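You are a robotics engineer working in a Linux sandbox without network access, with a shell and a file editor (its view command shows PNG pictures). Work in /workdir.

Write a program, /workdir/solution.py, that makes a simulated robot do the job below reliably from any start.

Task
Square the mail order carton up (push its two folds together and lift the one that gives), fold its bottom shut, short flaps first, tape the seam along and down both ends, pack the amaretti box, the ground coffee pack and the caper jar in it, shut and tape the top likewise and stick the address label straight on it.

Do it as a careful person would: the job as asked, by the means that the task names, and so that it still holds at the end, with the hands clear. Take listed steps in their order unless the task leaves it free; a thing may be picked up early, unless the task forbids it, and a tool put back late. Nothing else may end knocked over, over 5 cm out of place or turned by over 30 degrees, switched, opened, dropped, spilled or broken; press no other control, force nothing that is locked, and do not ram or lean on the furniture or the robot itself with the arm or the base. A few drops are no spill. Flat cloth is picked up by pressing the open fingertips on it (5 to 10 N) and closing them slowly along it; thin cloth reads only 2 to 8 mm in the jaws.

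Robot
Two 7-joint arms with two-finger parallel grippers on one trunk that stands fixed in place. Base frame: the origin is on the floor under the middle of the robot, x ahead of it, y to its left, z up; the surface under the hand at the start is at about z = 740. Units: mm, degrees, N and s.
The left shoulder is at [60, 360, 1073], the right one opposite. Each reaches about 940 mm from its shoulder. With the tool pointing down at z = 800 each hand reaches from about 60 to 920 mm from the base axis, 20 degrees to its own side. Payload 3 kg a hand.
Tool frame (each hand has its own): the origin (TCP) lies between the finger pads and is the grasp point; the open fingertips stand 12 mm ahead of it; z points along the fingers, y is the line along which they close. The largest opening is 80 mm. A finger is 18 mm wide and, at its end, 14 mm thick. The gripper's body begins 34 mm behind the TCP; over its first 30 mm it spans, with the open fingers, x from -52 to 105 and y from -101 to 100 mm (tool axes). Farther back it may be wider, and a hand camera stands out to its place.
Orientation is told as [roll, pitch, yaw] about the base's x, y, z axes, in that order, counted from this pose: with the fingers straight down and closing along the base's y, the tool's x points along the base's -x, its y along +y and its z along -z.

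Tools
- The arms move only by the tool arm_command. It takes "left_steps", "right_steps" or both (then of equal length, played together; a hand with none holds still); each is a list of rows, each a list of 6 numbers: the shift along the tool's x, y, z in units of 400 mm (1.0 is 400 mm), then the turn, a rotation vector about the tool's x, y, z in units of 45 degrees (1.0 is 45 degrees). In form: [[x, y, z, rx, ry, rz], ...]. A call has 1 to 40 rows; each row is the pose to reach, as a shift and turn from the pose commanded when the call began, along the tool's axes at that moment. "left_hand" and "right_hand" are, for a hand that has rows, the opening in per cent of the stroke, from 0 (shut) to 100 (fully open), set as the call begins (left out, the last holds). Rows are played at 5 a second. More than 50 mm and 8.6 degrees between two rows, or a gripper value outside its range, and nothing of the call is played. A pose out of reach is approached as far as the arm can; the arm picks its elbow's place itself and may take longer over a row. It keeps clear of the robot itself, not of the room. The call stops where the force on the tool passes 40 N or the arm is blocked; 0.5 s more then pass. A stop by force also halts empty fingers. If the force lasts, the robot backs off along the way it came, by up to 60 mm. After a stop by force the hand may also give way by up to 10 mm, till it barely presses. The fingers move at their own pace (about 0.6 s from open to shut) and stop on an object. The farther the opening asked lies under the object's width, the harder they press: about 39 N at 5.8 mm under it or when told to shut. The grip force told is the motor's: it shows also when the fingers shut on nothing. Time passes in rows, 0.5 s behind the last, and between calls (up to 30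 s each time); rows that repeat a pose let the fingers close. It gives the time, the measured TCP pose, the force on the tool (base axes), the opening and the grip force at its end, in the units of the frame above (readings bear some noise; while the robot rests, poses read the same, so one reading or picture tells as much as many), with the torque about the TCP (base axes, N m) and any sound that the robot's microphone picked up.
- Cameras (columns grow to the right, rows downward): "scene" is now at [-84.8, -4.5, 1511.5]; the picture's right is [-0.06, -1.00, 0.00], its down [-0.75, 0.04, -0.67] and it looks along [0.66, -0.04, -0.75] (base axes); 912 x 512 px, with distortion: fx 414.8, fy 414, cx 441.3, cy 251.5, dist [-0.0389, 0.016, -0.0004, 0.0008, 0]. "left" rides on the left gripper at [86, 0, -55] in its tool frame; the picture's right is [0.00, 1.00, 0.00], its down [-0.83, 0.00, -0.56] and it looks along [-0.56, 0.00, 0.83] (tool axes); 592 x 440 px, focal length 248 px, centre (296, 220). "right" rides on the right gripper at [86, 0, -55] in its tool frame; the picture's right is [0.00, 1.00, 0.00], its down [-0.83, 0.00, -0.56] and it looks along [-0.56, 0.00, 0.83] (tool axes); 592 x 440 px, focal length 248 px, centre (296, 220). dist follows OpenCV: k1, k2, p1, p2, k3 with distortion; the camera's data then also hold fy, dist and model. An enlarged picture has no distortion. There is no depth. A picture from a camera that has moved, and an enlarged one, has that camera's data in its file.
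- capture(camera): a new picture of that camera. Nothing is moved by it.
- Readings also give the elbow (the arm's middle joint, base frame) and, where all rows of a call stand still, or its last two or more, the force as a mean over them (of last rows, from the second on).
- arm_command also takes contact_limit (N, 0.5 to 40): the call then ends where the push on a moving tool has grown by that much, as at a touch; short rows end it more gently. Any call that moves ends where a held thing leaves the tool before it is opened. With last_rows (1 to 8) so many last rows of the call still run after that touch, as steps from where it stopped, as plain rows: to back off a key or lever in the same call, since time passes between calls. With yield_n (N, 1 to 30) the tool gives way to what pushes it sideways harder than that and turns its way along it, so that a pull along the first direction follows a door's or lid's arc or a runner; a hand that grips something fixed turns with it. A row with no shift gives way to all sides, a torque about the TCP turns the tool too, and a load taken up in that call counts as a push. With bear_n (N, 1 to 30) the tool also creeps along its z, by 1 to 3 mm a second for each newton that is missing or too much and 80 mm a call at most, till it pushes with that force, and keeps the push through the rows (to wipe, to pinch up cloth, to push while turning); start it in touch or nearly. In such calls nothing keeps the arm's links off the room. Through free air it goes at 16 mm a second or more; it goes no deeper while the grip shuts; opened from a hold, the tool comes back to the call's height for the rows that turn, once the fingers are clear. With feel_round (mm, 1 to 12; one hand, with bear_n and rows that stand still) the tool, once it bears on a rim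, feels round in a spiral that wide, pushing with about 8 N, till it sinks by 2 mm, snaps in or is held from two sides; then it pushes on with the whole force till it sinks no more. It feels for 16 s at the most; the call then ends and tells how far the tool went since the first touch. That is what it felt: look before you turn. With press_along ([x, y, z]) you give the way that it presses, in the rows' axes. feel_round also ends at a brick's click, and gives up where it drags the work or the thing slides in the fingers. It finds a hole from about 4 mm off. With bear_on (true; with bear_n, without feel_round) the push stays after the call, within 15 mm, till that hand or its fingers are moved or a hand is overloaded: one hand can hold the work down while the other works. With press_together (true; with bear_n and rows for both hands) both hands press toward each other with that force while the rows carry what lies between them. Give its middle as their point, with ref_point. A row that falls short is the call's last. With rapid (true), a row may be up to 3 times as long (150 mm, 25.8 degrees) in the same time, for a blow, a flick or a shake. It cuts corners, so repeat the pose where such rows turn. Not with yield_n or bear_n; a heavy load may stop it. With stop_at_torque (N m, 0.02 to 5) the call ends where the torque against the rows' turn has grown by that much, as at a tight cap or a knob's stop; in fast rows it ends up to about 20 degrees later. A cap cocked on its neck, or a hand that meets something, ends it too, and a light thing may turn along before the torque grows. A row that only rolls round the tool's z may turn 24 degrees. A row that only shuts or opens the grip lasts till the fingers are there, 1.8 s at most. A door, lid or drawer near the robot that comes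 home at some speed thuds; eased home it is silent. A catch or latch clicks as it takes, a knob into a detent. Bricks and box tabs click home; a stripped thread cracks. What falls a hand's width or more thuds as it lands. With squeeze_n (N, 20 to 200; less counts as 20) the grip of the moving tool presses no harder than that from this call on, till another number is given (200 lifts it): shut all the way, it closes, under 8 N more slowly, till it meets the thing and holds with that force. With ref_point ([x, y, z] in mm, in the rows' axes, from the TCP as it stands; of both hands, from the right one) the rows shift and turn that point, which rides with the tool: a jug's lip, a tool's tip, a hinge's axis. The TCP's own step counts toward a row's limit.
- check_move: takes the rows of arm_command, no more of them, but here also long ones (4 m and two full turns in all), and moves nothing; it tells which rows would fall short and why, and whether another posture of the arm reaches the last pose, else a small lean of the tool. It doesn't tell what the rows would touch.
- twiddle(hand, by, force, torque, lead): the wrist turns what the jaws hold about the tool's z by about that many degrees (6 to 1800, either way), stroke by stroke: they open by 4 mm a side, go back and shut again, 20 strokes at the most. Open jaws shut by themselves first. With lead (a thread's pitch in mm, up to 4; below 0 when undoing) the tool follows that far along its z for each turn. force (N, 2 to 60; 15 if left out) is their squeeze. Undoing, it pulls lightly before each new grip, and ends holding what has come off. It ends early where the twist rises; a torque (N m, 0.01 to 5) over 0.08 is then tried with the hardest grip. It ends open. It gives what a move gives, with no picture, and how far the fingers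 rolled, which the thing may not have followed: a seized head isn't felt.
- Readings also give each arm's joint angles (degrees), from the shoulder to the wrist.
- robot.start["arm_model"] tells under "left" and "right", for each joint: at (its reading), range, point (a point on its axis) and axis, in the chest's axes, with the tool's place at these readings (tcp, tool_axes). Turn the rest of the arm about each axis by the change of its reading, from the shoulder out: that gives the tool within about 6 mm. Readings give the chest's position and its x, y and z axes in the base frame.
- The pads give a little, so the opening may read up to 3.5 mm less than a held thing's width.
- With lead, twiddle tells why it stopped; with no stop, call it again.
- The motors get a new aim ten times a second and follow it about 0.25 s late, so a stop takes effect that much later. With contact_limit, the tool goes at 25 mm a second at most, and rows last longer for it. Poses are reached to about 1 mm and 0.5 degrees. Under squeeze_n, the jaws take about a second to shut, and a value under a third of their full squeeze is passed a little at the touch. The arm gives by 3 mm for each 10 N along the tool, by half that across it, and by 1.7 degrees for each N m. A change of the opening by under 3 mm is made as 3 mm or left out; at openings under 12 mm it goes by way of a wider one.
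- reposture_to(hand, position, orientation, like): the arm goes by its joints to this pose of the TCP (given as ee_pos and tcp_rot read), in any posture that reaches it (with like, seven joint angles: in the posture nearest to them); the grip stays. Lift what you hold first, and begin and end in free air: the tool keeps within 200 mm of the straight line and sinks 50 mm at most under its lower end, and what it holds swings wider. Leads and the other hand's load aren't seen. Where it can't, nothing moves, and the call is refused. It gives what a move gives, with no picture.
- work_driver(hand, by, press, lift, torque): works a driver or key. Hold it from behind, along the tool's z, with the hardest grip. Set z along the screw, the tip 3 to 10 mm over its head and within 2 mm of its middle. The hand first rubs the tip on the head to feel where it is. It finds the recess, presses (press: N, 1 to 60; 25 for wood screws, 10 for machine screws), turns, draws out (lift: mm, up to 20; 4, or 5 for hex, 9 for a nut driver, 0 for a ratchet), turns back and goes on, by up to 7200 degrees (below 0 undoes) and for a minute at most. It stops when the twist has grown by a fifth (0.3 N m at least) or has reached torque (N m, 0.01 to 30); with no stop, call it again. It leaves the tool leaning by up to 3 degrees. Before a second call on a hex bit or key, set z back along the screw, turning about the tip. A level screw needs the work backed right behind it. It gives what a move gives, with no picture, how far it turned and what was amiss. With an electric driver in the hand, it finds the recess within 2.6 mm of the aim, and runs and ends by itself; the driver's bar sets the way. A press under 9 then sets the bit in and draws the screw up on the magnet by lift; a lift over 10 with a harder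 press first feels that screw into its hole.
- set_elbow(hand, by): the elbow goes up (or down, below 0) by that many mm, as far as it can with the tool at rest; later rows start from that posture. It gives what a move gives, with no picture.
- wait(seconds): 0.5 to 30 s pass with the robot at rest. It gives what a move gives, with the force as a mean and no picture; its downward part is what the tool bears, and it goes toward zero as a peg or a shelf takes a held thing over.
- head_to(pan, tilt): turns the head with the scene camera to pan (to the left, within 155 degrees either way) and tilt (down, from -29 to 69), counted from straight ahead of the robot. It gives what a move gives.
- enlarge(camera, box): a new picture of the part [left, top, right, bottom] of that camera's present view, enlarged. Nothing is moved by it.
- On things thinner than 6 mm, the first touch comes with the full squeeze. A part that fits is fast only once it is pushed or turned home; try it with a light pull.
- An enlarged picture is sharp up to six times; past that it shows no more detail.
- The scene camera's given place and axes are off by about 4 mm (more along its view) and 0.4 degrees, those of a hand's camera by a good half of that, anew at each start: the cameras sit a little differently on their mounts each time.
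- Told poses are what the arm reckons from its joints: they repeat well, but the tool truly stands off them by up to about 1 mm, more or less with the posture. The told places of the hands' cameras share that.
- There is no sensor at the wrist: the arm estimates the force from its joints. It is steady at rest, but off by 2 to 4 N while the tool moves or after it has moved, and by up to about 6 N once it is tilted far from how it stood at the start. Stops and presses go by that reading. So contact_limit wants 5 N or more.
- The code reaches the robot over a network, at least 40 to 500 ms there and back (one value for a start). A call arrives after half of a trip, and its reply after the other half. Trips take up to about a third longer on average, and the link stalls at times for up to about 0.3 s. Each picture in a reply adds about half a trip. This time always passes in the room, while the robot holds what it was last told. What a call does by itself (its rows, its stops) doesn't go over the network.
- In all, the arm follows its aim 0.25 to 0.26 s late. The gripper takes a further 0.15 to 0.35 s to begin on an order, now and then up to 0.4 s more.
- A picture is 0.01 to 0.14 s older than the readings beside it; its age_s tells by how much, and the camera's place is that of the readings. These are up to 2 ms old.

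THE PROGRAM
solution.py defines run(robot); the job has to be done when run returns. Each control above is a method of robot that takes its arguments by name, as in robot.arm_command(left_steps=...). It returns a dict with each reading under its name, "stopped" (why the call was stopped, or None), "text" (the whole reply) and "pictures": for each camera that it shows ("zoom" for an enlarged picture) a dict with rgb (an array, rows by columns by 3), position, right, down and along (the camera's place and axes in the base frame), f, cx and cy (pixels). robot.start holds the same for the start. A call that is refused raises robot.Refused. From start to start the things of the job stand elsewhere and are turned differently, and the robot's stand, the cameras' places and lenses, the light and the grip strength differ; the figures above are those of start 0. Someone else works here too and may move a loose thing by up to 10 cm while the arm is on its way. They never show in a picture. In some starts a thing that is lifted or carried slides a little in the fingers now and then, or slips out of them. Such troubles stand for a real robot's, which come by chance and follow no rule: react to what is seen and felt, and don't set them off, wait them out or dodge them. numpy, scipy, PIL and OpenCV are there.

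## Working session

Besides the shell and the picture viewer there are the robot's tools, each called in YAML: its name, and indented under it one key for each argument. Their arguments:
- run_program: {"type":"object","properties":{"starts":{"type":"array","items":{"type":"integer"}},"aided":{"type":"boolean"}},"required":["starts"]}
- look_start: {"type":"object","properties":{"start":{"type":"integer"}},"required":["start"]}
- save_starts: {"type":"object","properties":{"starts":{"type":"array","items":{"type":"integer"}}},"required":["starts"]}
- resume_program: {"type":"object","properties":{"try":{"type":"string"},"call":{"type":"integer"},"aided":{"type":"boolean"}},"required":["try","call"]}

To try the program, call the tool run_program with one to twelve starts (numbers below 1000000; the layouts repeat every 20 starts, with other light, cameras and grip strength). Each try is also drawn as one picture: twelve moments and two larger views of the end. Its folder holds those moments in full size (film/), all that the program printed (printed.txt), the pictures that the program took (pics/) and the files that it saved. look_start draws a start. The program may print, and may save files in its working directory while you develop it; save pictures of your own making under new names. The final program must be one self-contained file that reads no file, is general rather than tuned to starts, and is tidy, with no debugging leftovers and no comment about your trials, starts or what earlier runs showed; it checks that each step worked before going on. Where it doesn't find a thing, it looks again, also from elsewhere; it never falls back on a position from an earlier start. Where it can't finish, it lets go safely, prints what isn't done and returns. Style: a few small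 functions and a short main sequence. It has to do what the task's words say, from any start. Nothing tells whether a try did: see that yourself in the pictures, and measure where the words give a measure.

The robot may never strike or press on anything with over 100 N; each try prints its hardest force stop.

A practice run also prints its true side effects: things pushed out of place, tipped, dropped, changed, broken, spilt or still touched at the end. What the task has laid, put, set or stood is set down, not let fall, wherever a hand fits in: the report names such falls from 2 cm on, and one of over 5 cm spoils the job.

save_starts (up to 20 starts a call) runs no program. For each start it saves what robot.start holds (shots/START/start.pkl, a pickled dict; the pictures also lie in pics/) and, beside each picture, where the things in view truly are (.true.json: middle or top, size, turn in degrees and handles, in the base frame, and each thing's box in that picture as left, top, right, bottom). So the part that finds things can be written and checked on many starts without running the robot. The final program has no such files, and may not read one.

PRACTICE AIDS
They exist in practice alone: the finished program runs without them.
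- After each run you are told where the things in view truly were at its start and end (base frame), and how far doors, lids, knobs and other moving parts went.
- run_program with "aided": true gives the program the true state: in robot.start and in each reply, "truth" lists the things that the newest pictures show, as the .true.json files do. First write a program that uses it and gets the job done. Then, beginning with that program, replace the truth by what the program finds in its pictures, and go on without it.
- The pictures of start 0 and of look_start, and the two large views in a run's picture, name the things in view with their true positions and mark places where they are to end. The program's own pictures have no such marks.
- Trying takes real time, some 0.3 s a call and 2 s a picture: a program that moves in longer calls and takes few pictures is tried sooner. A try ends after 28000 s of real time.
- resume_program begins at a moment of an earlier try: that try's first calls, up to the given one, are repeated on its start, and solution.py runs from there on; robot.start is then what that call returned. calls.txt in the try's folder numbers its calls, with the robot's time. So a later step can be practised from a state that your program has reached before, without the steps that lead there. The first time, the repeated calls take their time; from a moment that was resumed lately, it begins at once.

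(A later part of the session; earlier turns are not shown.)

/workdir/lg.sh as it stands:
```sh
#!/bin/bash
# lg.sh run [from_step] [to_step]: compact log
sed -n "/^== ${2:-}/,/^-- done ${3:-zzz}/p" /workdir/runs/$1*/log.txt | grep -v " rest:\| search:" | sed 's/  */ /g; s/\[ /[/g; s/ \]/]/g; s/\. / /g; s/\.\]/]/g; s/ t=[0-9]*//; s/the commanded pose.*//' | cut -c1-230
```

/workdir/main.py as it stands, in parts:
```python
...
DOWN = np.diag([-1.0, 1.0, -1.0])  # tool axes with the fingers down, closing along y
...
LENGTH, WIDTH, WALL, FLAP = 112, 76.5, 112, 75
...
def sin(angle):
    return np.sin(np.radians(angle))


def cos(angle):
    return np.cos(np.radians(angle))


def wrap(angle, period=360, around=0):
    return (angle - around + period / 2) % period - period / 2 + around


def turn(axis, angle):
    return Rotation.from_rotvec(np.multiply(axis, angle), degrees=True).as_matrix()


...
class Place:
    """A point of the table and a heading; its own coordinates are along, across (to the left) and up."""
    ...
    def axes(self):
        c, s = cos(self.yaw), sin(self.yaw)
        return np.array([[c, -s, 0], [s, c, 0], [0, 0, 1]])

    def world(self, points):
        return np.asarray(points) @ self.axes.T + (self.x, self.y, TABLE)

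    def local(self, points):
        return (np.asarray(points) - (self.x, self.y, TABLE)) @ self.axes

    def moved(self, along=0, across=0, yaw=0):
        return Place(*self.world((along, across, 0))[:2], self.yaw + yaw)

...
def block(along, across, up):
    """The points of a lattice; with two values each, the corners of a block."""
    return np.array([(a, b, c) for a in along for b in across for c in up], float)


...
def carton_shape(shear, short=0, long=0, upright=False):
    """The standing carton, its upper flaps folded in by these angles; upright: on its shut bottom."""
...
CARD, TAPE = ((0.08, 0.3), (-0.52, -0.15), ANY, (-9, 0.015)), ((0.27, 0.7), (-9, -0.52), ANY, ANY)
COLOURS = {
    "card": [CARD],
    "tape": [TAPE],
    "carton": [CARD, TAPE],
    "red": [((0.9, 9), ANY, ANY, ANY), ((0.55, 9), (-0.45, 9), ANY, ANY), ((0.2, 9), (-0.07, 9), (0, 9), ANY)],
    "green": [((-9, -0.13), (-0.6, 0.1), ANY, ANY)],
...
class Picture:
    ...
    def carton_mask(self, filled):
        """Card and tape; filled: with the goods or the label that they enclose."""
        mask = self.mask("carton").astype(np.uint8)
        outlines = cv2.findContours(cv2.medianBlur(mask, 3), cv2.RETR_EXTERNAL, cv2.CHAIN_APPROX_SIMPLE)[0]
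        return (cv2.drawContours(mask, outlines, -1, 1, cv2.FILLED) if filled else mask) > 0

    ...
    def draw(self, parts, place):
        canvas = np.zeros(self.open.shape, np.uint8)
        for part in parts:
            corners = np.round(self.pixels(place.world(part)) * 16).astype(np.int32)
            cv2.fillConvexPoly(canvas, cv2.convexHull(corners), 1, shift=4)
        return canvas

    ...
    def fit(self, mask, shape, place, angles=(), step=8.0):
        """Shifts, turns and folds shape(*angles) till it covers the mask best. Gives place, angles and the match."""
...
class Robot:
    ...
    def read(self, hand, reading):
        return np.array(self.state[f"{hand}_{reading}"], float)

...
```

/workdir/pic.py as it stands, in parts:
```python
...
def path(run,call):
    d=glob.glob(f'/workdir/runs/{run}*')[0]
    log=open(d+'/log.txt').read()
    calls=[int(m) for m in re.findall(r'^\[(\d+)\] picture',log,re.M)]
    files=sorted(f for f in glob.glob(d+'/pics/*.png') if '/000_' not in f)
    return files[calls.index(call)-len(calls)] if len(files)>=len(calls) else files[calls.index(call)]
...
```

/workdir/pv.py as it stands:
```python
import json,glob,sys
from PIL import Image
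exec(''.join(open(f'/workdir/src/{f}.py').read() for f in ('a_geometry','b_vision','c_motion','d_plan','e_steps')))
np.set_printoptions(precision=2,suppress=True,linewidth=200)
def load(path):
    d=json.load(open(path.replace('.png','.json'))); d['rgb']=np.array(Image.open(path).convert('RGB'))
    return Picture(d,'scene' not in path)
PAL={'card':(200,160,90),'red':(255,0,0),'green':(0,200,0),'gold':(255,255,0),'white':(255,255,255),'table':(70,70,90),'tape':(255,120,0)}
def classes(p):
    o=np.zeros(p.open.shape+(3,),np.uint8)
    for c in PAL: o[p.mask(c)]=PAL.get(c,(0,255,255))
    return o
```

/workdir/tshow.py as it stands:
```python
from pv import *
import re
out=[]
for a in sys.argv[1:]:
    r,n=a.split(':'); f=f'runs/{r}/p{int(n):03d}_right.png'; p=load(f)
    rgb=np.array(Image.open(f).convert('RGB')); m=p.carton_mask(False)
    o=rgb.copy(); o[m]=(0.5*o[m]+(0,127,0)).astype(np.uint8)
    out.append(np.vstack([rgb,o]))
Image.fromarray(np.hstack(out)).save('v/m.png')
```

```bash
cd /workdir; ./lg.sh 074_start24 open_carton | sed 's/ T\[[^]]*\]//g' | head -40; echo; ./lg.sh 074_start35 turn_carton_to_spot | sed 's/ T\[[^]]*\]//g' | head -42
```

```text
== open_carton
[59] picture right bbf=0 btf=0 bw=178 fbf=0 ftf=0 lbf=0 ltf=0 lw=2 I[454.0, -155.0, 818.0] -85.0 
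 saw carton (509.8 -225.3 95.1) [4.1] match 0.98
[61] picture right bbf=0 btf=0 bw=178 fbf=0 ftf=0 lbf=0 ltf=0 lw=2 I[454.0, -155.0, 818.0] -85.0 
 saw flat carton (510.1 -226.1 95.4) err 0.6 -1.3 0.4 match 0.98
[62] push_folds_together:833 l p[492.9 -21.1 830.2] r[0 -10 -84] F[-0.9 1.1 1.1] o58.9 g0 e1324 | r p[528.8 -431 833.4] r[0 -10 95] F[0.6 1.9 -0.3] o60.0 g0 e1355 
[63] push_folds_together:834 l p[492.3 -21.1 772.4] r[0 -10 -84] F[-1.8 0.2 0.4] o58.9 g0 e1291 | r p[529.4 -430.7 775.9] r[0 -10 95] F[0.4 -0.6 -1.2] o60.0 g0 e1327 
[64] push_folds_together:835 l p[495 -31.6 754.3] r[0 -9 -85] F[-4 24.4 6.4] o59.3 g0 e1276 | r p[528.5 -418.7 778.1] r[0 -9 95] F[3.8 -22.3 -0.4] o60.0 g0 e1329 
[65] push_folds_together:836 l p[494 -30.4 753.9] r[0 -10 -84] F[0.1 6.9 0.1] o59.3 g0 e1275 | r p[526.7 -393.5 840.7] r[0 -10 95] F[-0.4 -6.1 0.2] o60.0 g0 e1362 
[66] push_folds_together:837 l p[493.9 -30.3 753.9] r[0 -10 -84] F[-0.1 6.7 0.5] o59.3 g0 e1275 | r p[526.7 -393.4 840.8] r[0 -10 95] F[-0.5 -6.4 0.6] o60.0 g0 e1362 
[67] push_folds_together:846 l p[493.7 -28.2 754.7] r[0 -24 -84] F[-0.5 5 0.5] o58.9 g0 e1260 | r p[516.2 -288.8 904.7] r[0 -10 95] F[2.1 -4.8 1.7] o60.0 g0 e1386 
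[68] push_folds_together:847 r p[517.3 -300.7 915.3] r[0 -10 95] F[1.3 1.5 0.7] o60.0 g0 e1388 
[69] push_folds_together:848 r p[524.6 -379 945] r[0 -10 95] F[-0.1 3.1 -0.2] o60.0 g0 e1392 
[70] push_folds_together:849 l p[491.7 -10.2 855.1] r[0 -24 -84] F[0.3 0.4 1.2] o58.9 g0 e1334 
[73] picture right bbf=0 btf=0 bw=146 fbf=0 ftf=0 lbf=0 ltf=0 lw=33 I[454.0, -161.0, 818.0] -85.0 
 saw carton (507.8 -217.1 94.8) [36.4] match 0.99
-- done open_carton at call 73
== stand_carton_up
[75] picture right bbf=0 btf=0 bw=146 fbf=0 ftf=0 lbf=0 ltf=0 lw=33 I[454.0, -161.0, 818.0] -85.0 
 saw carton (508.3 -217.3 94.8) [36.5] match 0.99
[77] stand_carton_up:869 l p[352.8 -236.1 931] r[44 0 -85] F[-0.1 0.3 -0.1] o47.9 g0 e1252 
!! TROUBLE <run_path>.OutOfReach: a pose is out of reach
[78] picture scene bbf=0 btf=0 bw=146 fbf=0 ftf=0 lbf=0 ltf=0 lw=33 I[454.0, -161.0, 818.0] -85.0 
[79] let_go:482 l p[352.8 -236.1 931] r[44 0 -85] F[-0.5 0.5 0.2] o60.0 g0 e1252 
[80] let_go:483 l p[351.8 -235.8 932.1] r[44 0 -85] F[-0.2 0.9 -0.6] o60.0 g0 e1253 
[81] let_go:482 r p[450.6 -558.3 1100.5] r[0 0 0] F[0 2 0] o71.8 g0 e1396 
[82] let_go:483 r p[450.1 -558.1 1160] r[0 0 0] F[2.7 0.3 -1.7] o71.8 g0 e1395 
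[86] picture right bbf=0 btf=0 bw=146 fbf=0 ftf=0 lbf=0 ltf=0 lw=33 I[454.0, -161.0, 818.0] -85.0 
 saw carton (508.1 -217.3 94.6) [37.7] match 0.99
[88] stand_carton_up:869 l p[348.8 -235.4 932.3] r[44 0 -86] F[-0.7 0 -0.3] o47.9 g0 e1296 
!! TROUBLE <run_path>.OutOfReach: a pose is out of reach
[89] picture scene bbf=0 btf=0 bw=146 fbf=0 ftf=0 lbf=0 ltf=0 lw=33 I[454.0, -161.0, 818.0] -85.0 
[90] let_go:482 l p[348.8 -235.4 932.3] r[44 0 -86] F[-0.7 -0.1 -0.3] o60.0 g0 e1296 
[91] let_go:483 l p[348.9 -235.5 933.6] r[44 0 -86] F[-1 1.3 0.2] o60.0 g0 e1296 
[92] let_go:482 r p[450.2 -558.7 1100.7] r[0 0 0] F[0 0.7 0.5] o80.2 g0 e1396 
[93] let_go:483 r p[450.5 -559 1160.3] r[0 0 0] F[-0.5 1.7 -1.3] o80.2 g0 e1394 
[97] picture right bbf=0 btf=0 bw=146 fbf=0 ftf=0 lbf=0 ltf=0 lw=33 I[454.0, -161.0, 818.0] -85.0 
 saw carton (509.1 -218.8 94.6) [36.3] match 0.99
[99] stand_carton_up:869 l p[350 -236.5 931.1] r[44 0 -85] F[-2.4 -0.9 1.4] o47.9 g0 e1307 
!! TROUBLE <run_path>.OutOfReach: a pose is out of reach

== turn_carton_to_spot
[85] picture right bbf=0 bw=91 fbf=0 ftf=1 lbf=0 ltf=-1 lw=88 rbf=0 rtf=0 rw=88 C[586.5 -147 871] yaw 82.1 
 saw carton (589.8 -146.8 82.5) [88.1 0 4.6] match 0.91
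[87] turn_carton_to_spot:920 l p[515.1 -132 1060.2] r[0 0 -97] F[-1.8 -0.8 -1.5] o30.4 g0 e1334 
[88] turn_carton_to_spot:921 l p[514.3 -133.2 985.1] r[0 0 -97] F[-0.6 -0.3 0.2] o30.4 g0 e1322 
[89] turn_carton_to_spot:922 l p[514.4 -133.2 985] r[0 0 -97] F[-0.4 -0.1 0.1] o3.5 g26 e1322 
[90] turn_carton_to_spot:923 l p[553.9 -78.1 1003.1] r[0 0 -158] F[-0.8 -1.4 -0.6] o3.5 g26 e1330 
[91] turn_carton_to_spot:924 l p[553.7 -78 986.7] r[0 0 -158] F[-1 -0.8 2.8] o3.5 g26 e1328 
[92] turn_carton_to_spot:925 l p[553.7 -78 986.7] r[0 0 -158] F[-0.9 -1.1 2.8] o30.4 g0 e1328 
[93] turn_carton_to_spot:926 l p[554.5 -78.4 1046.8] r[0 0 -158] F[-2 -0.8 -1.2] o30.4 g0 e1338 
[96] picture right bbf=0 btf=0 bw=101 fbf=0 ftf=1 lbf=0 lw=78 rbf=0 rtf=0 rw=78 C[566 -151.5 871] yaw 21.8 
 saw carton (570.0 -149.0 21.7) [78.2 10.9 -1.4] match 0.86
-- done turn_carton_to_spot at call 96
== fold_short_bottom_flaps
[98] picture right bbf=0 btf=0 bw=101 fbf=0 ftf=1 lbf=0 lw=78 rbf=0 rtf=0 rw=78 C[566 -151.5 871] yaw 21.8 
 saw carton (567.0 -150.0 22.3) [78.2 0.9 -1.2] match 0.91
[99] stroke_short_flaps:947 l p[735.2 -72.3 1038.6] r[0 -18 -68] F[-1.1 -0.2 -1.1] o79.4 g0 e1250 | r p[399.7 -226.3 1039.8] r[0 -18 112] F[-0.5 -2 -0.5] o80.1 g0 e1389 
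[100] stroke_short_flaps:948 l p[735 -73.6 975.6] r[0 -18 -68] F[1 0.8 -0.5] o79.4 g0 e1236 | r p[400.3 -225.7 976.5] r[0 -18 112] F[-2.6 0.5 1.7] o80.1 g0 e1396 
[101] stroke_short_flaps:950 l p[696.8 -89.6 896] r[0 -18 -68] F[-4 -2 -0.8] o80.1 g1 e1233 | r p[437.1 -210.1 898.5] r[0 -18 112] F[3.9 2.9 0.2] o80.1 g0 e1394 
[102] stroke_short_flaps:951 l p[673.3 -98.7 964.1] r[0 -18 -68] F[-0.6 -0.9 -2.9] o79.4 g0 e1273 | r p[460.9 -200.6 964.8] r[0 -18 112] F[-2.1 -0.4 -2.3] o80.1 g0 e1397 
[103] stroke_short_flaps:952 l p[641.9 47.5 1064] r[0 -18 -68] F[-0.7 0.1 -1.8] o79.4 g0 e1362 | r p[492.9 -347.7 1064.2] r[0 -18 112] F[-0.7 -0.8 2.3] o80.1 g0 e1398 
[106] picture right bbf=-1 btf=1 bw=92 fbf=-1 ftf=0 lbf=103 lw=87 rbf=104 rtf=0 rw=87 C[568.5 -150 871] yaw 24.4 
 saw carton (570.0 -148.0 24.7) [87 54.8 -2.4] match 0.95
!! TROUBLE <run_path>.Trouble: the short flaps did not stay down
[107] picture scene bbf=-1 btf=1 bw=92 fbf=-1 ftf=0 lbf=103 lw=87 rbf=104 rtf=0 rw=87 C[568.5 -150 871] yaw 24.4 
[108] let_go:482 l p[450 420.6 1099.7] r[0 0 0] F[-1.7 0.1 -0.2] o79.4 g0 e1390 
[109] let_go:483 l p[450.2 420.3 1159.5] r[0 0 0] F[-0.7 -0.4 -3.3] o79.4 g0 e1388 
[110] let_go:482 r p[517 -171.3 1212.2] r[0 0 22] F[-2.3 -2.4 0.6] o80.1 g0 e1398 
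[111] let_go:483 r p[516.8 -171.6 1272] r[0 0 22] F[-3.8 -0.3 0.7] o80.1 g0 e1399 
[115] picture right bbf=-1 btf=1 bw=92 fbf=-1 ftf=0 lbf=103 lw=87 rbf=104 rtf=0 rw=87 C[568.5 -150 871] yaw 24.4 
 saw carton (570.0 -148.5 24.4) [87.2 54.3 -2.4] match 0.95
[116] stroke_short_flaps:947 l p[734.8 -65 1039.8] r[0 -18 -65] F[-1.6 -0.1 -0.8] o79.4 g0 e1257 | r p[406.2 -231 1039.7] r[0 -18 114] F[-2 -1.8 0.4] o80.1 g0 e1390 
[117] stroke_short_flaps:948 l p[734.5 -65.6 976.2] r[0 -18 -66] F[-1.8 0.5 -0.6] o79.4 g0 e1243 | r p[406.2 -230.8 976.7] r[0 -18 114] F[-0.2 -0.3 0.7] o80.1 g0 e1397 
[118] stroke_short_flaps:950 l p[694.3 -86.2 899.2] r[0 -17 -66] F[-13.4 -5.4 6] o80.1 g1 e1238 | r p[448.8 -212.3 908.1] r[-1 -16 115] F[14.3 6.6 19.1] o80.1 g0 e1394 
!! TROUBLE <run_path>.OutOfReach: a pose is out of reach
[119] picture scene bbf=0 bw=94 fbf=0 ftf=0 lbf=172 ltf=-1 lw=85 rbf=144 rtf=0 rw=85 C[566 -153 874] yaw 23.1 
[120] let_go:482 l p[694.3 -86.1 899.3] r[0 -17 -66] F[-13.1 -5.5 5.3] o80.1 g1 e1238 
[121] let_go:483 l p[691 -71.5 953.4] r[0 -18 -66] F[-5.4 -2.8 -2.1] o80.1 g1 e1269 
[122] let_go:482 r p[444.6 -213.5 907.1] r[-2 -16 115] F[2.2 0.2 21.2] o80.1 g0 e1395 
[123] let_go:483 r p[447 -228 955.8] r[0 -18 114] F[-1.3 -1.5 0.9] o80.1 g0 e1399 
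[127] picture right bbf=-1 btf=1 bw=92 fbf=0 ftf=0 lbf=111 lw=87 rbf=111 rtf=0 rw=87 C[547.5 -162 871] yaw 25.5 
 saw carton (548.5 -162.2 25.6) [87 64.6 -1.9] match 0.94
```

```bash
cd /workdir && python3 tshow.py 074_start35:106 074_start35:96 074_start35:85; python3 tv5.py 'runs/074_start*' now; for s in 45 26 27 28 29 30 51 58 42 35 37; do ./lg.sh 074_start$s fold_short_bottom_flaps fold_short_bottom_flaps | grep -B1 "saw carton" | grep -o "lbf=[-0-9]*\|saw carton.*" | tr '\n' ' '; echo; done
```

```text
UP 90 0 -52 10
  now       mean  3.7 -0.4  0.4 | max  6.0  1.7  0.8 | match min 0.96  worst 074_start37:266
UP 90 0 0 10
  now       mean  2.9 -0.5 -0.0 | max  9.6  1.2  0.4 | match min 0.93  worst 074_start45:255
UP 90 92 40 10
  now       mean  1.6  0.6  0.5 | max  3.4  1.9  1.1 | match min 0.95  worst 074_start30:320
UP 90 92 90 9
  now       mean  1.6 -0.2  0.1 | max  3.2  1.9  0.5 | match min 0.96  worst 074_start37:449
dn 28 0 0 11
  now       mean -3.2 -2.7  1.6 | max  6.9  5.0  2.0 | match min 0.95  worst 074_start37:84
dn 80 0 0 11
  now       mean  3.2 -1.2  0.1 | max  4.6  3.3  0.5 | match min 0.86  worst 074_start35:96
dn 90 0 0 11
  now       mean  0.1 -2.9 -0.0 | max  2.2  5.9  0.7 | match min 0.87  worst 074_start29:70
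dn 90 92 0 11
  now       mean  2.4 -2.0  0.3 | max  4.9  5.0  0.8 | match min 0.93  worst 074_start30:83
dn 90 92 40 10
  now       mean  2.4  0.0  0.3 | max  4.7  2.1  0.8 | match min 0.94  worst 074_start30:93
dn 90 92 90 10
  now       mean  2.2 -0.3  0.3 | max  4.0  2.5  0.8 | match min 0.95  worst 074_start30:184
lying30 1
  now       mean  0.4 -0.7 -0.4 | max  0.4  0.7  0.4 | match min 0.98  worst 074_start26:52
lbf=0 saw carton (551.8 -163.5 24.1) [81.2 0.1 -1.2] match 0.93 lbf=104 saw carton (554.8 -162.5 26.1) [87.6 102.7 -2.2] match 0.95 
lbf=0 saw carton (551.0 -166.8 23.7) [78.8 1.2 -0.9] match 0.90 lbf=99 saw carton (555.0 -166.2 26.1) [87.6 97.4 -2.1] match 0.94 
lbf=0 saw carton (571.8 -161.5 22.5) [80.8 15 -2.7] match 0.88 lbf=102 saw carton (573.8 -161.8 24.9) [87 98.9 -4.2] match 0.96 
lbf=0 saw carton (617.0 -111.2 18.1) [81.8 -1.2 -3.1] match 0.92 lbf=0 saw carton (617.0 -111.2 18.4) [82.1 -0.7 -3] match 0.93 lbf=99 saw carton (620.2 -113.2 13.9) [88.2 97.6 -4.8] match 0.96 
lbf=0 saw carton (551.0 -166.0 24.6) [77.2 0.3 -1.8] match 0.90 lbf=104 saw carton (555.5 -165.0 26.4) [87.6 87.8 -2.9] match 0.95 
lbf=0 saw carton (536.0 -165.5 24.6) [80.3 0 -1.9] match 0.91 lbf=102 saw carton (539.0 -165.0 26.3) [87.8 100.4 -3.6] match 0.93 
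lbf=0 saw carton (613.5 -121.0 19.3) [78.8 3.6 -3.6] match 0.91 lbf=101 saw carton (613.5 -123.0 16.9) [87.6 95.3 -5.7] match 0.96 
lbf=0 saw carton (569.0 -155.5 22.2) [81.1 4 -0.9] match 0.91 lbf=100 saw carton (573.0 -153.5 23.7) [86.8 87.2 -1.6] match 0.95 
lbf=0 saw carton (616.8 -114.0 18.4) [79.1 2.5 -3.1] match 0.91 lbf=107 saw carton (618.8 -116.0 14.8) [88.4 104.9 -5] match 0.95 
lbf=0 saw carton (567.0 -150.0 22.3) [78.2 0.9 -1.2] match 0.91 lbf=103 saw carton (570.0 -148.0 24.7) [87 54.8 -2.4] match 0.95 lbf=103 saw carton (570.0 -148.5 24.4) [87.2 54.3 -2.4] match 0.95 lbf=111 saw carton (548.5 -162.2 25.6) [87 64.6 -1.9] match 0.94 
lbf=0 saw carton (510.0 -215.0 20.4) [80.8 3.1 -0.6] match 0.91 lbf=98 saw carton (509.0 -216.0 21.9) [88 84.3 -1.8] match 0.94 
```

View /workdir/v/m.png

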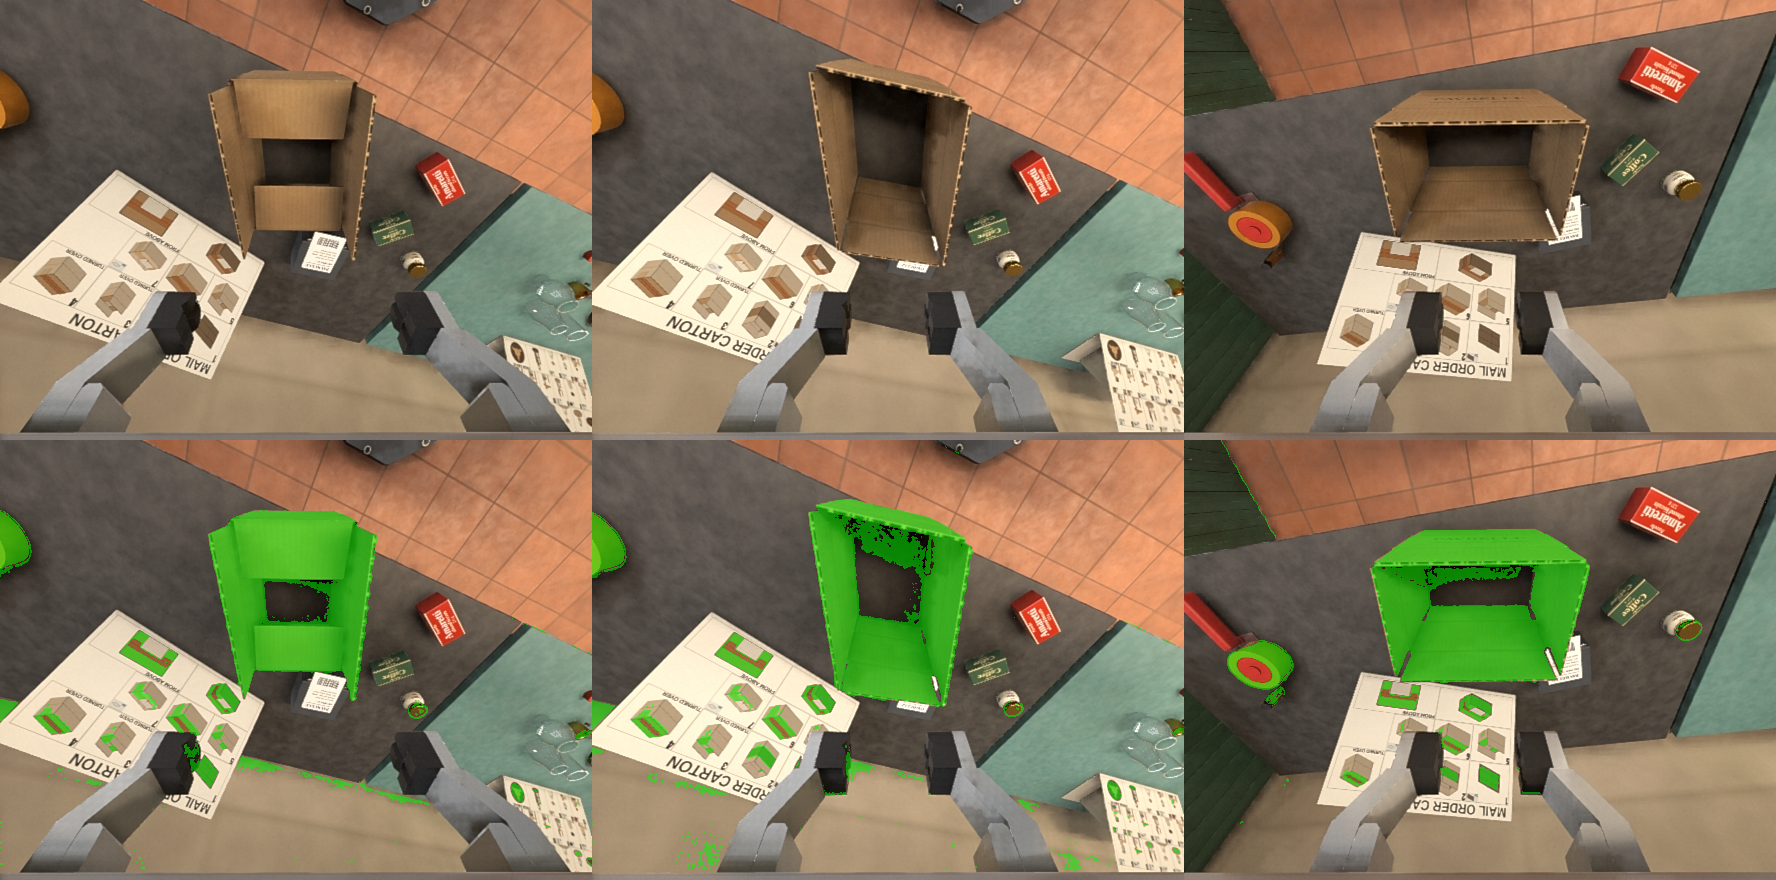

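```bash
cd /workdir && cat > tv7.py <<'EOF'
# benchmark of carton sightings with angles: python3 tv7.py 'glob' variant...
from pv import *
import re,os,collections,pickle,multiprocessing as mp
near=lambda v,o:min(o,key=lambda x:abs(x-v))
def cases(pat):
    for r in sorted(glob.glob(pat)):
        if not os.path.exists(r+'/after_make_room.pkl'): continue
        log=open(r+'/log.txt').read(); ce=pickle.load(open(r+'/after_make_room.pkl','rb'))['camera_error']['right']; seen=set()
        for part in log.split('\n== ')[1:]:
            step=part.split('\n')[0]
            for m in re.finditer(r'\[(\d+)\] picture right ([^\n]*)C\[\s*(\S+)\s+(\S+)\s+(\S+)\s*\] yaw (\S+)[^\n]*\n\s+saw carton \((\S+) (\S+) (\S+)\) \[(.*?)\]',part):
                a=list(map(float,m[10].split())); t=Place(float(m[3]),float(m[4]),wrap(float(m[6]),180,float(m[9]))); z=float(m[5]); up=790<z<805
                if len(a)==1: continue
                T=dict((k,float(v)) for k,v in re.findall(r'(\w+)=(-?\d+)',m[2])); e='t' if up else 'b'
                try: tr=(T['lw'],np.mean([T[k+e+'f'] for k in 'lr' if k+e+'f' in T] or [90]),np.mean([T[k+e+'f'] for k in 'fb']))
                except KeyError: continue
                g=(90 if up else near(tr[0],(28,80,90)),0 if tr[1]<50 else 92,near(tr[2],(0,40,-52,90))); kind='%s %d %d %d'%('UP' if up else 'dn',*g)
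                if kind in seen: continue
                seen.add(kind); yield r,int(m[1]),kind,t,g,up,ce,tr
def work(c):
    r,n,kind,t,g,up,ce,tr=c; p=load(f'{r}/p{n:03d}_right.png'); p.origin-=DOWN@ce; out=[]; open0=p.open.copy()
    for v in sys.argv[2:]:
        p.open=open0.copy(); COLOURS['carton']=[CARD,TAPE]
        if v[0]=='d': COLOURS['carton']=[(*CARD[:2],(float(v[1:]),9),CARD[3]),TAPE]
        if v[0]=='n': p.open&=p.tones[...,2]>float(v[1:])
        q,a,mt=p.fit(p.carton_mask(up),lambda *a:carton_shape(*a,up),t.moved(-7,5,2),g,step=16)
        out.append(np.r_[t.local(q.world(0*Z))[:2],wrap(q.yaw-t.yaw,180),a-tr,mt])
    return kind,out,r,n
if __name__=='__main__':
    R=collections.defaultdict(list)
    for kind,out,r,n in mp.Pool(2).imap(work,list(cases(sys.argv[1]))): R[kind].append((out,r[5:]+':%d'%n))
    for k in sorted(R):
        v=np.array([x[0] for x in R[k]]); print(k,len(v))
        for i,n in enumerate(sys.argv[2:]):
            e=v[:,i]; print('  %-6s mean %4.1f %4.1f %4.1f|%3.0f %3.0f %3.0f  max %4.1f %4.1f %4.1f|%3.0f %3.0f %3.0f  min %.2f %s'%(n,*e.mean(0)[:6],*abs(e).max(0)[:6],e[:,6].min(),R[k][np.hypot(e[:,0],e[:,1]).argmax()][1]))
EOF
python3 tv7.py 'runs/074_start*' same d-0.7 d-0.4 n-0.5
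```

```text
UP 90 0 -52 10
  same   mean  3.7 -0.4  0.4|  5   1  -8  max  6.0  1.7  0.8|  5   9  15  min 0.96 074_start37:266
  d-0.7  mean  3.7 -0.4  0.4|  5   1  -8  max  6.0  1.7  0.8|  5   9  15  min 0.96 074_start37:266
  d-0.4  mean  3.8 -0.4  0.2|  5   1  -8  max  6.0  2.0  0.8|  6   9  15  min 0.96 074_start37:266
  n-0.5  mean  3.8 -0.3  0.5|  5   1  -8  max  6.6  1.5  1.1|  5   9  16  min 0.95 074_start37:266
UP 90 0 0 10
  same   mean  2.9 -0.5 -0.0|  5   0  -0  max  9.6  1.2  0.4|  6  12   1  min 0.93 074_start45:255
  d-0.7  mean  2.9 -0.5 -0.0|  5   0  -0  max  9.6  1.2  0.4|  6  12   1  min 0.93 074_start45:255
  d-0.4  mean  2.9 -0.5 -0.1|  5   0  -0  max  9.6  1.2  0.4|  6  12   1  min 0.91 074_start45:255
  n-0.5  mean  2.9 -0.5 -0.0|  5   0  -0  max  9.6  1.2  0.4|  6  12   1  min 0.92 074_start45:255
UP 90 92 40 10
  same   mean  1.6  0.6  0.5|  5   4   2  max  3.4  1.9  1.1|  6   5  14  min 0.95 074_start30:320
  d-0.7  mean  1.6  0.6  0.5|  5   4   2  max  3.4  1.9  1.1|  6   5  14  min 0.95 074_start30:320
  d-0.4  mean  1.6  0.7  0.5|  5   4   2  max  3.4  2.2  1.1|  6   5  14  min 0.85 074_start30:320
  n-0.5  mean  1.7  0.7  0.5|  5   4   2  max  3.4  1.9  1.1|  6   5  14  min 0.94 074_start30:320
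UP 90 92 90 9
  same   mean  1.6 -0.2  0.1|  5   2   2  max  3.2  1.9  0.5|  6   5   7  min 0.96 074_start37:449
  d-0.7  mean  1.6 -0.2  0.1|  5   2   2  max  3.2  1.9  0.5|  6   5   7  min 0.96 074_start37:449
  d-0.4  mean  1.7 -0.2  0.1|  5   3   2  max  3.2  1.9  0.5|  6   3   7  min 0.96 074_start37:449
  n-0.5  mean  1.6 -0.2  0.1|  5   2   2  max  3.2  1.9  0.5|  6   5   7  min 0.96 074_start37:449
dn 28 0 0 11
  same   mean -3.2 -2.7  1.6|  1  -3   0  max  6.9  5.0  2.0|  2   4   3  min 0.95 074_start37:84
  d-0.7  mean -3.3 -2.7  1.6|  1  -3   0  max  6.9  5.0  2.0|  2   5   3  min 0.94 074_start37:84
  d-0.4  mean -3.2 -2.8  1.7|  0  -3   0  max  6.9  4.7  2.0|  1   5   3  min 0.91 074_start37:84
  n-0.5  mean -3.3 -2.6  1.6|  1  -3   1  max  6.9  4.2  2.0|  2   5   3  min 0.95 074_start37:84
dn 80 0 0 11
  same   mean  3.2 -1.2  0.1|  1   5  -1  max  4.6  3.3  0.5|  2  20   2  min 0.86 074_start35:96
  d-0.7  mean  2.3 -1.0  0.4|  1  -1  -1  max  4.2  3.7  1.0|  1   2   2  min 0.90 074_start30:73
  d-0.4  mean  2.5 -1.0  0.4|  1  -1  -1  max  5.3  3.6  0.8|  2   3   2  min 0.82 074_start30:73
  n-0.5  mean  2.7 -1.1  0.2|  1   1  -1  max  4.8  3.5  0.5|  2   3   2  min 0.95 074_start30:73
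dn 90 0 0 11
  same   mean  0.1 -2.9 -0.0|  0  -0   2  max  2.2  5.9  0.7|  1   2   5  min 0.87 074_start29:70
  d-0.7  mean -0.0 -2.1 -0.2| -0  -0   0  max  2.2  3.2  0.7|  1   1   2  min 0.89 074_start26:82
  d-0.4  mean -0.1 -2.0 -0.2| -0  -0   0  max  2.2  3.7  0.5|  1   1   2  min 0.87 074_start42:105
  n-0.5  mean -0.0 -2.2 -0.1| -0  -0   1  max  2.3  3.7  0.7|  1   1   2  min 0.90 074_start29:70
dn 90 92 0 11
  same   mean  2.4 -2.0  0.3|  1  -7  -1  max  4.9  5.0  0.8|  1  18   2  min 0.93 074_start30:83
  d-0.7  mean  2.6 -1.8  0.4|  1   1  -1  max  4.5  5.2  1.0|  1   3   2  min 0.92 074_start51:157
  d-0.4  mean  2.9 -1.9  0.3|  1   3  -1  max  4.8  5.0  1.0|  1   4   2  min 0.89 074_start30:83
  n-0.5  mean  2.6 -2.1  0.1|  1 -12  -1  max  4.8  5.5  0.5|  2  24   2  min 0.95 074_start51:157
dn 90 92 40 10
  same   mean  2.4  0.1  0.2|  0  -3   9  max  4.7  2.1  0.8|  1  12  53  min 0.94 074_start30:93
  d-0.7  mean  2.4 -0.1  0.3|  0   2   1  max  4.7  2.2  0.8|  1   8   2  min 0.95 074_start30:93
  d-0.4  mean  2.4 -0.3  0.1|  1   3   1  max  3.8  2.2  0.4|  1   7   1  min 0.94 074_start30:93
  n-0.5  mean  2.3 -0.1  0.2|  0  -3   2  max  4.7  1.8  0.8|  1   8   6  min 0.96 074_start30:93
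dn 90 92 90 10
  same   mean  2.1 -0.2  0.3|  0   5  -2  max  4.0  2.5  0.8|  1  12   8  min 0.97 074_start30:184
  d-0.7  mean  2.1 -0.3  0.3|  0   5  -2  max  4.0  2.5  0.8|  1  12   8  min 0.97 074_start30:184
  d-0.4  mean  2.1 -0.3  0.3|  0   5  -2  max  4.0  2.5  0.8|  1  12   8  min 0.97 074_start30:184
  n-0.5  mean  2.2 -0.3  0.3|  0   5  -3  max  4.0  2.5  0.5|  1  13   8  min 0.97 074_start30:184
```

```bash
cd /workdir && python3 tv7.py 'runs/07[23]_start*' same d-0.7 d-0.85 | grep -A3 "^dn [89]\|^UP 90 0"
```

```text
UP 90 0 -52 10
  same   mean  1.5 -0.4  0.1|  5   0  -4  max  3.1  2.5  0.8|  7   5  25  min 0.95 072_start7:239
  d-0.7  mean  1.5 -0.4  0.2|  5   0  -4  max  3.1  2.5  0.8|  7   5  25  min 0.95 072_start7:239
  d-0.85 mean  1.5 -0.3  0.1|  5   0  -4  max  3.1  2.5  0.8|  7   5  25  min 0.95 072_start7:239
UP 90 0 0 13
  same   mean -1.0  0.1  0.2|  6   2   0  max 12.5  1.8  0.8| 10  21   2  min 0.90 072_start18:264
  d-0.7  mean  3.5  0.0  0.1|  6   6   0  max 14.4  1.8  0.5| 16  21   2  min 0.82 073_start20:235
  d-0.85 mean  1.6  0.1  0.2|  6   4   0  max 14.4  1.8  0.8| 11  21   2  min 0.84 073_start20:235
--
dn 80 0 0 14
  same   mean  1.0 -1.9  0.3|  1   1  -0  max  6.6  8.7  0.8|  2   9   6  min 0.72 072_start18:115
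  d-0.7  mean  0.2 -2.1  0.3|  1   0   0  max  2.3 14.0  1.0|  2   2  10  min 0.73 072_start18:115
  d-0.85 mean  0.1 -2.0  0.3|  1   0   0  max  2.4 12.1  1.4|  2   2   9  min 0.74 072_start18:115
dn 90 0 0 16
  same   mean  0.4 -2.9  0.3|  0   0   1  max  2.8  5.1  0.8|  1   2   4  min 0.80 073_start23:94
  d-0.7  mean  0.4 -2.4  0.1| -0   0   0  max  2.9  5.0  0.6|  1   2   2  min 0.81 072_start19:80
  d-0.85 mean  0.4 -2.3  0.2| -0   0   0  max  2.9  5.0  0.6|  1   2   2  min 0.82 072_start19:80
dn 90 92 0 16
  same   mean  1.0 -2.2  0.4|  0   0  -1  max  2.1  7.5  1.1|  1   4   2  min 0.86 073_start22:146
  d-0.7  mean  1.2 -2.0  0.6|  1   2  -1  max  2.9  7.5  0.8|  1   4   2  min 0.87 073_start22:146
  d-0.85 mean  1.0 -2.1  0.5|  0   1  -1  max  2.7  7.5  1.2|  1   4   2  min 0.87 073_start22:146
dn 90 92 40 16
  same   mean  1.1  0.6  0.4|  1   3   6  max  3.0  3.8  0.8|  2  16  42  min 0.92 073_start23:127
  d-0.7  mean  0.9  0.2  0.2|  1   2   2  max  2.9  3.8  0.8|  2   7   3  min 0.93 072_start1:154
  d-0.85 mean  1.0  0.3  0.2|  1   2   2  max  2.4  3.8  0.8|  2   7   3  min 0.93 072_start1:154
dn 90 92 90 16
  same   mean  0.5  0.2  0.5| -0  13  -3  max  2.3  2.6  1.0|  1  29   9  min 0.97 072_start1:251
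  d-0.7  mean  0.5  0.2  0.5| -0  13  -3  max  2.3  2.6  1.0|  1  29   9  min 0.97 072_start1:251
  d-0.85 mean  0.5  0.2  0.5| -0  13  -3  max  2.3  2.6  1.0|  1  29   9  min 0.97 072_start1:251
```

```bash
cd /workdir && cat > tover.py <<'EOF'
from tv7 import *
out=[]
for c in cases(sys.argv[1]):
    r,n,kind,t,g,up,ce,tr=c
    if kind not in sys.argv[2:]: continue
    f=f'{r}/p{n:03d}_right.png'; p=load(f); p.origin-=DOWN@ce
    tr=(180-tr[0] if up else tr[0],*tr[1:]); d=p.draw(carton_shape(*tr,up),t); m=p.carton_mask(up)
    o=np.array(Image.open(f).convert('RGB')); o[(d>0)&~m]=(0,0,255); o[(d==0)&m]=(0,255,0)
    out.append(cv2.resize(o[20:300,150:450],None,fx=1.7,fy=1.7,interpolation=cv2.INTER_NEAREST))
Image.fromarray(np.hstack(out)).save('v/m.png')
EOF
python3 tover.py 'runs/074_start45' 'UP 90 0 0' 'UP 90 0 -52' 'dn 90 92 90'
```

```text
(no output)
```

View /workdir/v/m.png

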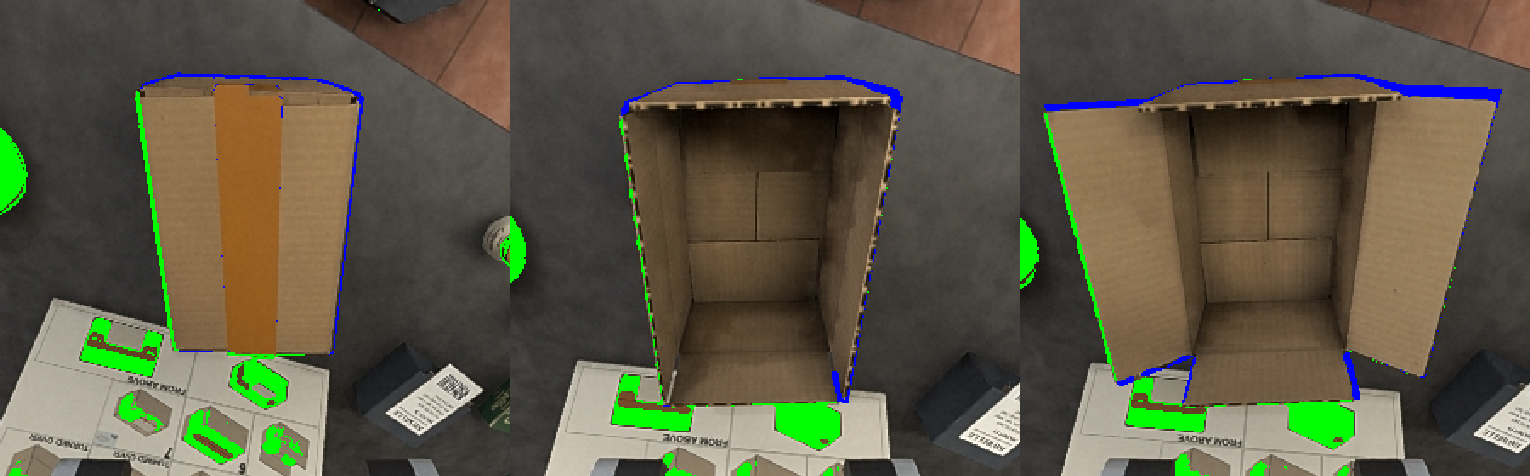

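```bash
cd /workdir && python3 - <<'EOF'
import json
T=json.load(open('runs/074_start45/truth.json'))
for n,t in T['255'].items(): print(n,{k:v for k,v in t.items() if k in('size','centre','top','now')})
EOF
```

```text
mail order carton {'centre': [526.0, -93.0, 797.0], 'size': [220.0, 111.0, 4.0]}
amaretti box {'centre': [514.0, 325.0, 765.0], 'size': [100.0, 52.0, 50.0]}
inside {'top': [544.0, -167.0, 748.0], 'size': [208.0, 138.0]}
ground coffee pack {'centre': [670.0, 370.0, 762.0], 'size': [90.0, 48.0, 45.0]}
caper jar {'centre': [465.0, 160.0, 770.0], 'size': [52.0, 52.0, 60.0]}
address label {'centre': [693.0, 202.0, 815.0], 'size': [76.0, 114.0, 0.0]}
left top flap {'centre': [439.0, -194.0, 887.0], 'now': 0.5}
front top flap {'centre': [526.0, -94.0, 891.0], 'now': 1.4}
back top flap {'centre': [569.0, -239.0, 891.0], 'now': 1.5}
right top flap {'centre': [655.0, -139.0, 887.0], 'now': 0.4}
left wall {'centre': [439.0, -194.0, 797.0], 'now': 87.6}
back wall {'centre': [569.0, -240.0, 797.0], 'now': 92.4}
right wall {'centre': [656.0, -140.0, 797.0], 'now': 87.6}
left bottom flap {'centre': [475.0, -183.0, 746.0], 'now': 90.0}
front bottom flap {'centre': [535.0, -130.0, 742.0], 'now': 90.3}
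back bottom flap {'centre': [560.0, -203.0, 742.0], 'now': 90.2}
```

```bash
cd /workdir && python3 - <<'EOF'
s=open('tv7.py').read()
s=s.replace("def work(c):",'''def shape2(shear, short, long, upright, wl, fs, fl):
    base, lower = (2, 90) if upright else (FLAP, 0)
    slant = np.array([cos(shear), sin(shear), 0]); parts = []
    for side in (1, -1):
        end = side * (LENGTH-wl) * X, slant, WIDTH-1, fs, side * np.cross(slant, Z), short, 4
        flank = side * WIDTH * slant, X, LENGTH-1-wl, fl, side * Y, long, 0
        for middle, way, half, inset, out, upper, sunk in (end, flank):
            def corners(h): return middle + block((-h, h), (-1.7, 1.7), [0]) @ (way, out, Z)
            sheets = [(half, base, WALL * Z)] + [(half-inset, level, FLAP * (w * cos(fold) * Z - sin(fold) * out)) for level, w, fold in ((base + sunk, -1, lower), (base + WALL - sunk, 1, upper))]
            parts += [np.r_[corners(h), corners(h) + extent] + level * Z for h, level, extent in sheets]
    return parts
def work(c):''')
s=s.replace("p.origin-=DOWN@ce;","p.origin-=turn(Z,np.degrees(np.arctan2(p.axes[2,1],p.axes[2,0])))@DOWN@ce;")
i=s.index("        p.open=open0.copy()"); j=s.index("        out.append")
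s=s[:i]+'''        COLOURS['carton']=[CARD,TAPE] if up else [(*CARD[:2],(-0.7,9),CARD[3]),TAPE]; par=list(map(float,v.split(',')))
        q,a,mt=p.fit(p.carton_mask(up),lambda *a:shape2(*a,up,*par),t.moved(-7,5,2),g,step=16)
'''+s[j:]
s=s.replace("%-6s","%-8s").replace("min %.2f %s'%(n,*e.mean(0)[:6],*abs(e).max(0)[:6],e[:,6].min(),","min %.2f avg %.3f %s'%(n,*e.mean(0)[:6],*abs(e).max(0)[:6],e[:,6].min(),e[:,6].mean(),")
open('tv8.py','w').write(s)
EOF
python3 tv8.py 'runs/074_start*' 0,0,0 0,4,2 1,4,2 2,4,1
```

```text
UP 90 0 -52 10
  0,0,0    mean  3.5  0.0  0.3|  5   2  -8  max  6.0  2.5  0.8|  6   5  23  min 0.96 avg 0.973 074_start37:266
  0,4,2    mean  2.2 -0.1  0.3|  5   1  -4  max  4.2  2.5  0.8|  5   7  13  min 0.96 avg 0.980 074_start37:266
  1,4,2    mean  1.2 -0.0  0.2|  5  -0  -2  max  2.4  2.2  1.1|  5   2   5  min 0.97 avg 0.983 074_start26:249
  2,4,1    mean  0.8  0.0  0.2|  5  -1  -2  max  2.1  2.2  0.8|  6   3   4  min 0.97 avg 0.981 074_start26:249
UP 90 0 0 10
  0,0,0    mean  2.7 -0.2 -0.1|  6   0  -0  max  8.3  2.5  0.5|  6  11   1  min 0.93 avg 0.977 074_start45:255
  0,4,2    mean  1.6 -0.1 -0.0|  5   1  -0  max  3.2  2.2  0.5|  6   4   1  min 0.97 avg 0.980 074_start37:259
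  1,4,2    mean  1.1 -0.1  0.1|  5  -1  -0  max  2.8  2.2  0.3|  6   8   1  min 0.95 avg 0.978 074_start45:255
  2,4,1    mean  0.3 -0.2  0.0|  5  -1   0  max  1.6  2.2  0.4|  6   2   1  min 0.97 avg 0.980 074_start26:242
UP 90 92 40 10
  0,0,0    mean  1.4  0.8  0.4|  5   4   2  max  2.1  2.2  0.8|  6   4   8  min 0.94 avg 0.968 074_start28:351
  0,4,2    mean  1.4  0.7  0.4|  5   4   1  max  2.2  1.9  0.8|  6   4   8  min 0.95 avg 0.970 074_start58:353
  1,4,2    mean  0.8  0.9  0.5|  4   4   0  max  1.7  2.6  1.1|  5   4   5  min 0.95 avg 0.973 074_start27:337
  2,4,1    mean -0.2  1.0  0.7|  4   4   0  max  1.2  2.2  1.1|  5   4   3  min 0.96 avg 0.975 074_start27:337
UP 90 92 90 9
  0,0,0    mean  1.4  0.1  0.0|  5   3   3  max  2.4  1.1  0.5|  6   3   7  min 0.96 avg 0.977 074_start26:426
  0,4,2    mean  1.5  0.1  0.1|  5   3   1  max  2.6  1.3  0.4|  6   3  11  min 0.96 avg 0.977 074_start26:426
  1,4,2    mean  0.8  0.0  0.1|  5   3   1  max  1.8  1.2  0.5|  6   3  11  min 0.97 avg 0.979 074_start26:426
  2,4,1    mean  0.2  0.1  0.2|  5   3   4  max  1.6  1.3  0.5|  6   3   6  min 0.97 avg 0.980 074_start26:426
dn 28 0 0 11
  0,0,0    mean -3.3 -2.8  1.7|  1  -3   1  max  6.6  5.0  2.0|  2   6   3  min 0.94 avg 0.962 074_start45:81
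  0,4,2    mean -2.0 -2.3  1.4|  1  -2   0  max  4.9  3.4  2.0|  2   4   2  min 0.94 avg 0.970 074_start37:84
  1,4,2    mean -1.4 -1.8  1.3|  0  -2  -1  max  3.9  2.9  1.8|  2   4   3  min 0.94 avg 0.968 074_start37:84
  2,4,1    mean -1.6 -1.7  1.5|  0  -3  -1  max  3.9  2.9  2.0|  2   4   3  min 0.94 avg 0.966 074_start26:68
dn 80 0 0 11
  0,0,0    mean  2.1 -0.3  0.5|  1  -1  -1  max  3.9  3.9  0.8|  1   2   2  min 0.90 avg 0.922 074_start51:147
  0,4,2    mean  1.7 -0.6  0.2|  1  -1  -1  max  3.8  4.3  0.5|  2   2   2  min 0.90 avg 0.928 074_start51:147
  1,4,2    mean  1.2 -0.5  0.2|  1  -1  -1  max  3.8  4.2  0.7|  1   2   2  min 0.91 avg 0.927 074_start51:147
  2,4,1    mean  0.9 -0.5  0.2|  1  -2  -1  max  2.6  4.1  0.7|  1   3   2  min 0.90 avg 0.924 074_start51:147
dn 90 0 0 11
  0,0,0    mean -0.1 -2.1 -0.1| -0  -0   1  max  1.8  3.2  0.7|  1   1   1  min 0.89 avg 0.941 074_start42:105
  0,4,2    mean  0.1 -1.9 -0.0|  0  -0   0  max  2.0  3.4  0.8|  0   2   1  min 0.89 avg 0.946 074_start28:77
  1,4,2    mean -0.1 -1.8 -0.1|  0  -1   0  max  2.1  2.9  0.4|  0   3   1  min 0.89 avg 0.946 074_start28:77
  2,4,1    mean  0.0 -1.9 -0.1| -0  -2   0  max  2.0  3.2  0.8|  0   3   1  min 0.89 avg 0.943 074_start42:105
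dn 90 92 0 11
  0,0,0    mean  2.7 -1.3  0.3|  1   1  -1  max  3.8  6.0  0.8|  2   3   2  min 0.92 avg 0.947 074_start51:157
  0,4,2    mean  2.2 -1.3  0.4|  0   0  -1  max  3.0  5.8  1.0|  1   4   2  min 0.93 avg 0.952 074_start51:157
  1,4,2    mean  1.4 -1.2  0.3|  0   1  -1  max  2.0  5.9  0.7|  1   4   2  min 0.93 avg 0.955 074_start51:157
  2,4,1    mean  1.2 -1.3  0.3|  0   2  -1  max  2.1  6.2  1.0|  1   5   2  min 0.93 avg 0.953 074_start51:157
dn 90 92 40 10
  0,0,0    mean  2.2  0.3  0.2|  1   2   1  max  3.4  1.9  0.8|  1   6   2  min 0.95 avg 0.961 074_start26:115
  0,4,2    mean  2.3  0.3  0.2|  1   2   1  max  3.6  1.7  0.5|  1   7   2  min 0.96 avg 0.963 074_start26:115
  1,4,2    mean  1.5  0.2  0.1|  1   2   1  max  3.0  1.7  0.7|  1   5   2  min 0.95 avg 0.963 074_start26:115
  2,4,1    mean  0.7  0.3  0.2|  1   3   1  max  2.2  1.9  0.5|  1   7   2  min 0.95 avg 0.962 074_start26:115
dn 90 92 90 10
  0,0,0    mean  1.9  0.2  0.3|  1   5  -3  max  3.0  1.8  0.8|  1  12   7  min 0.97 avg 0.974 074_start26:214
  0,4,2    mean  1.8  0.2  0.3|  0   1  -6  max  3.0  1.9  0.8|  1   3   9  min 0.97 avg 0.975 074_start26:214
  1,4,2    mean  1.0  0.1  0.2|  0   1  -7  max  2.1  1.8  0.6|  1   2  10  min 0.97 avg 0.976 074_start26:214
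  2,4,1    mean  0.5  0.1  0.2|  0   1  -8  max  1.9  2.0  0.7|  1   2  10  min 0.97 avg 0.976 074_start26:214
```

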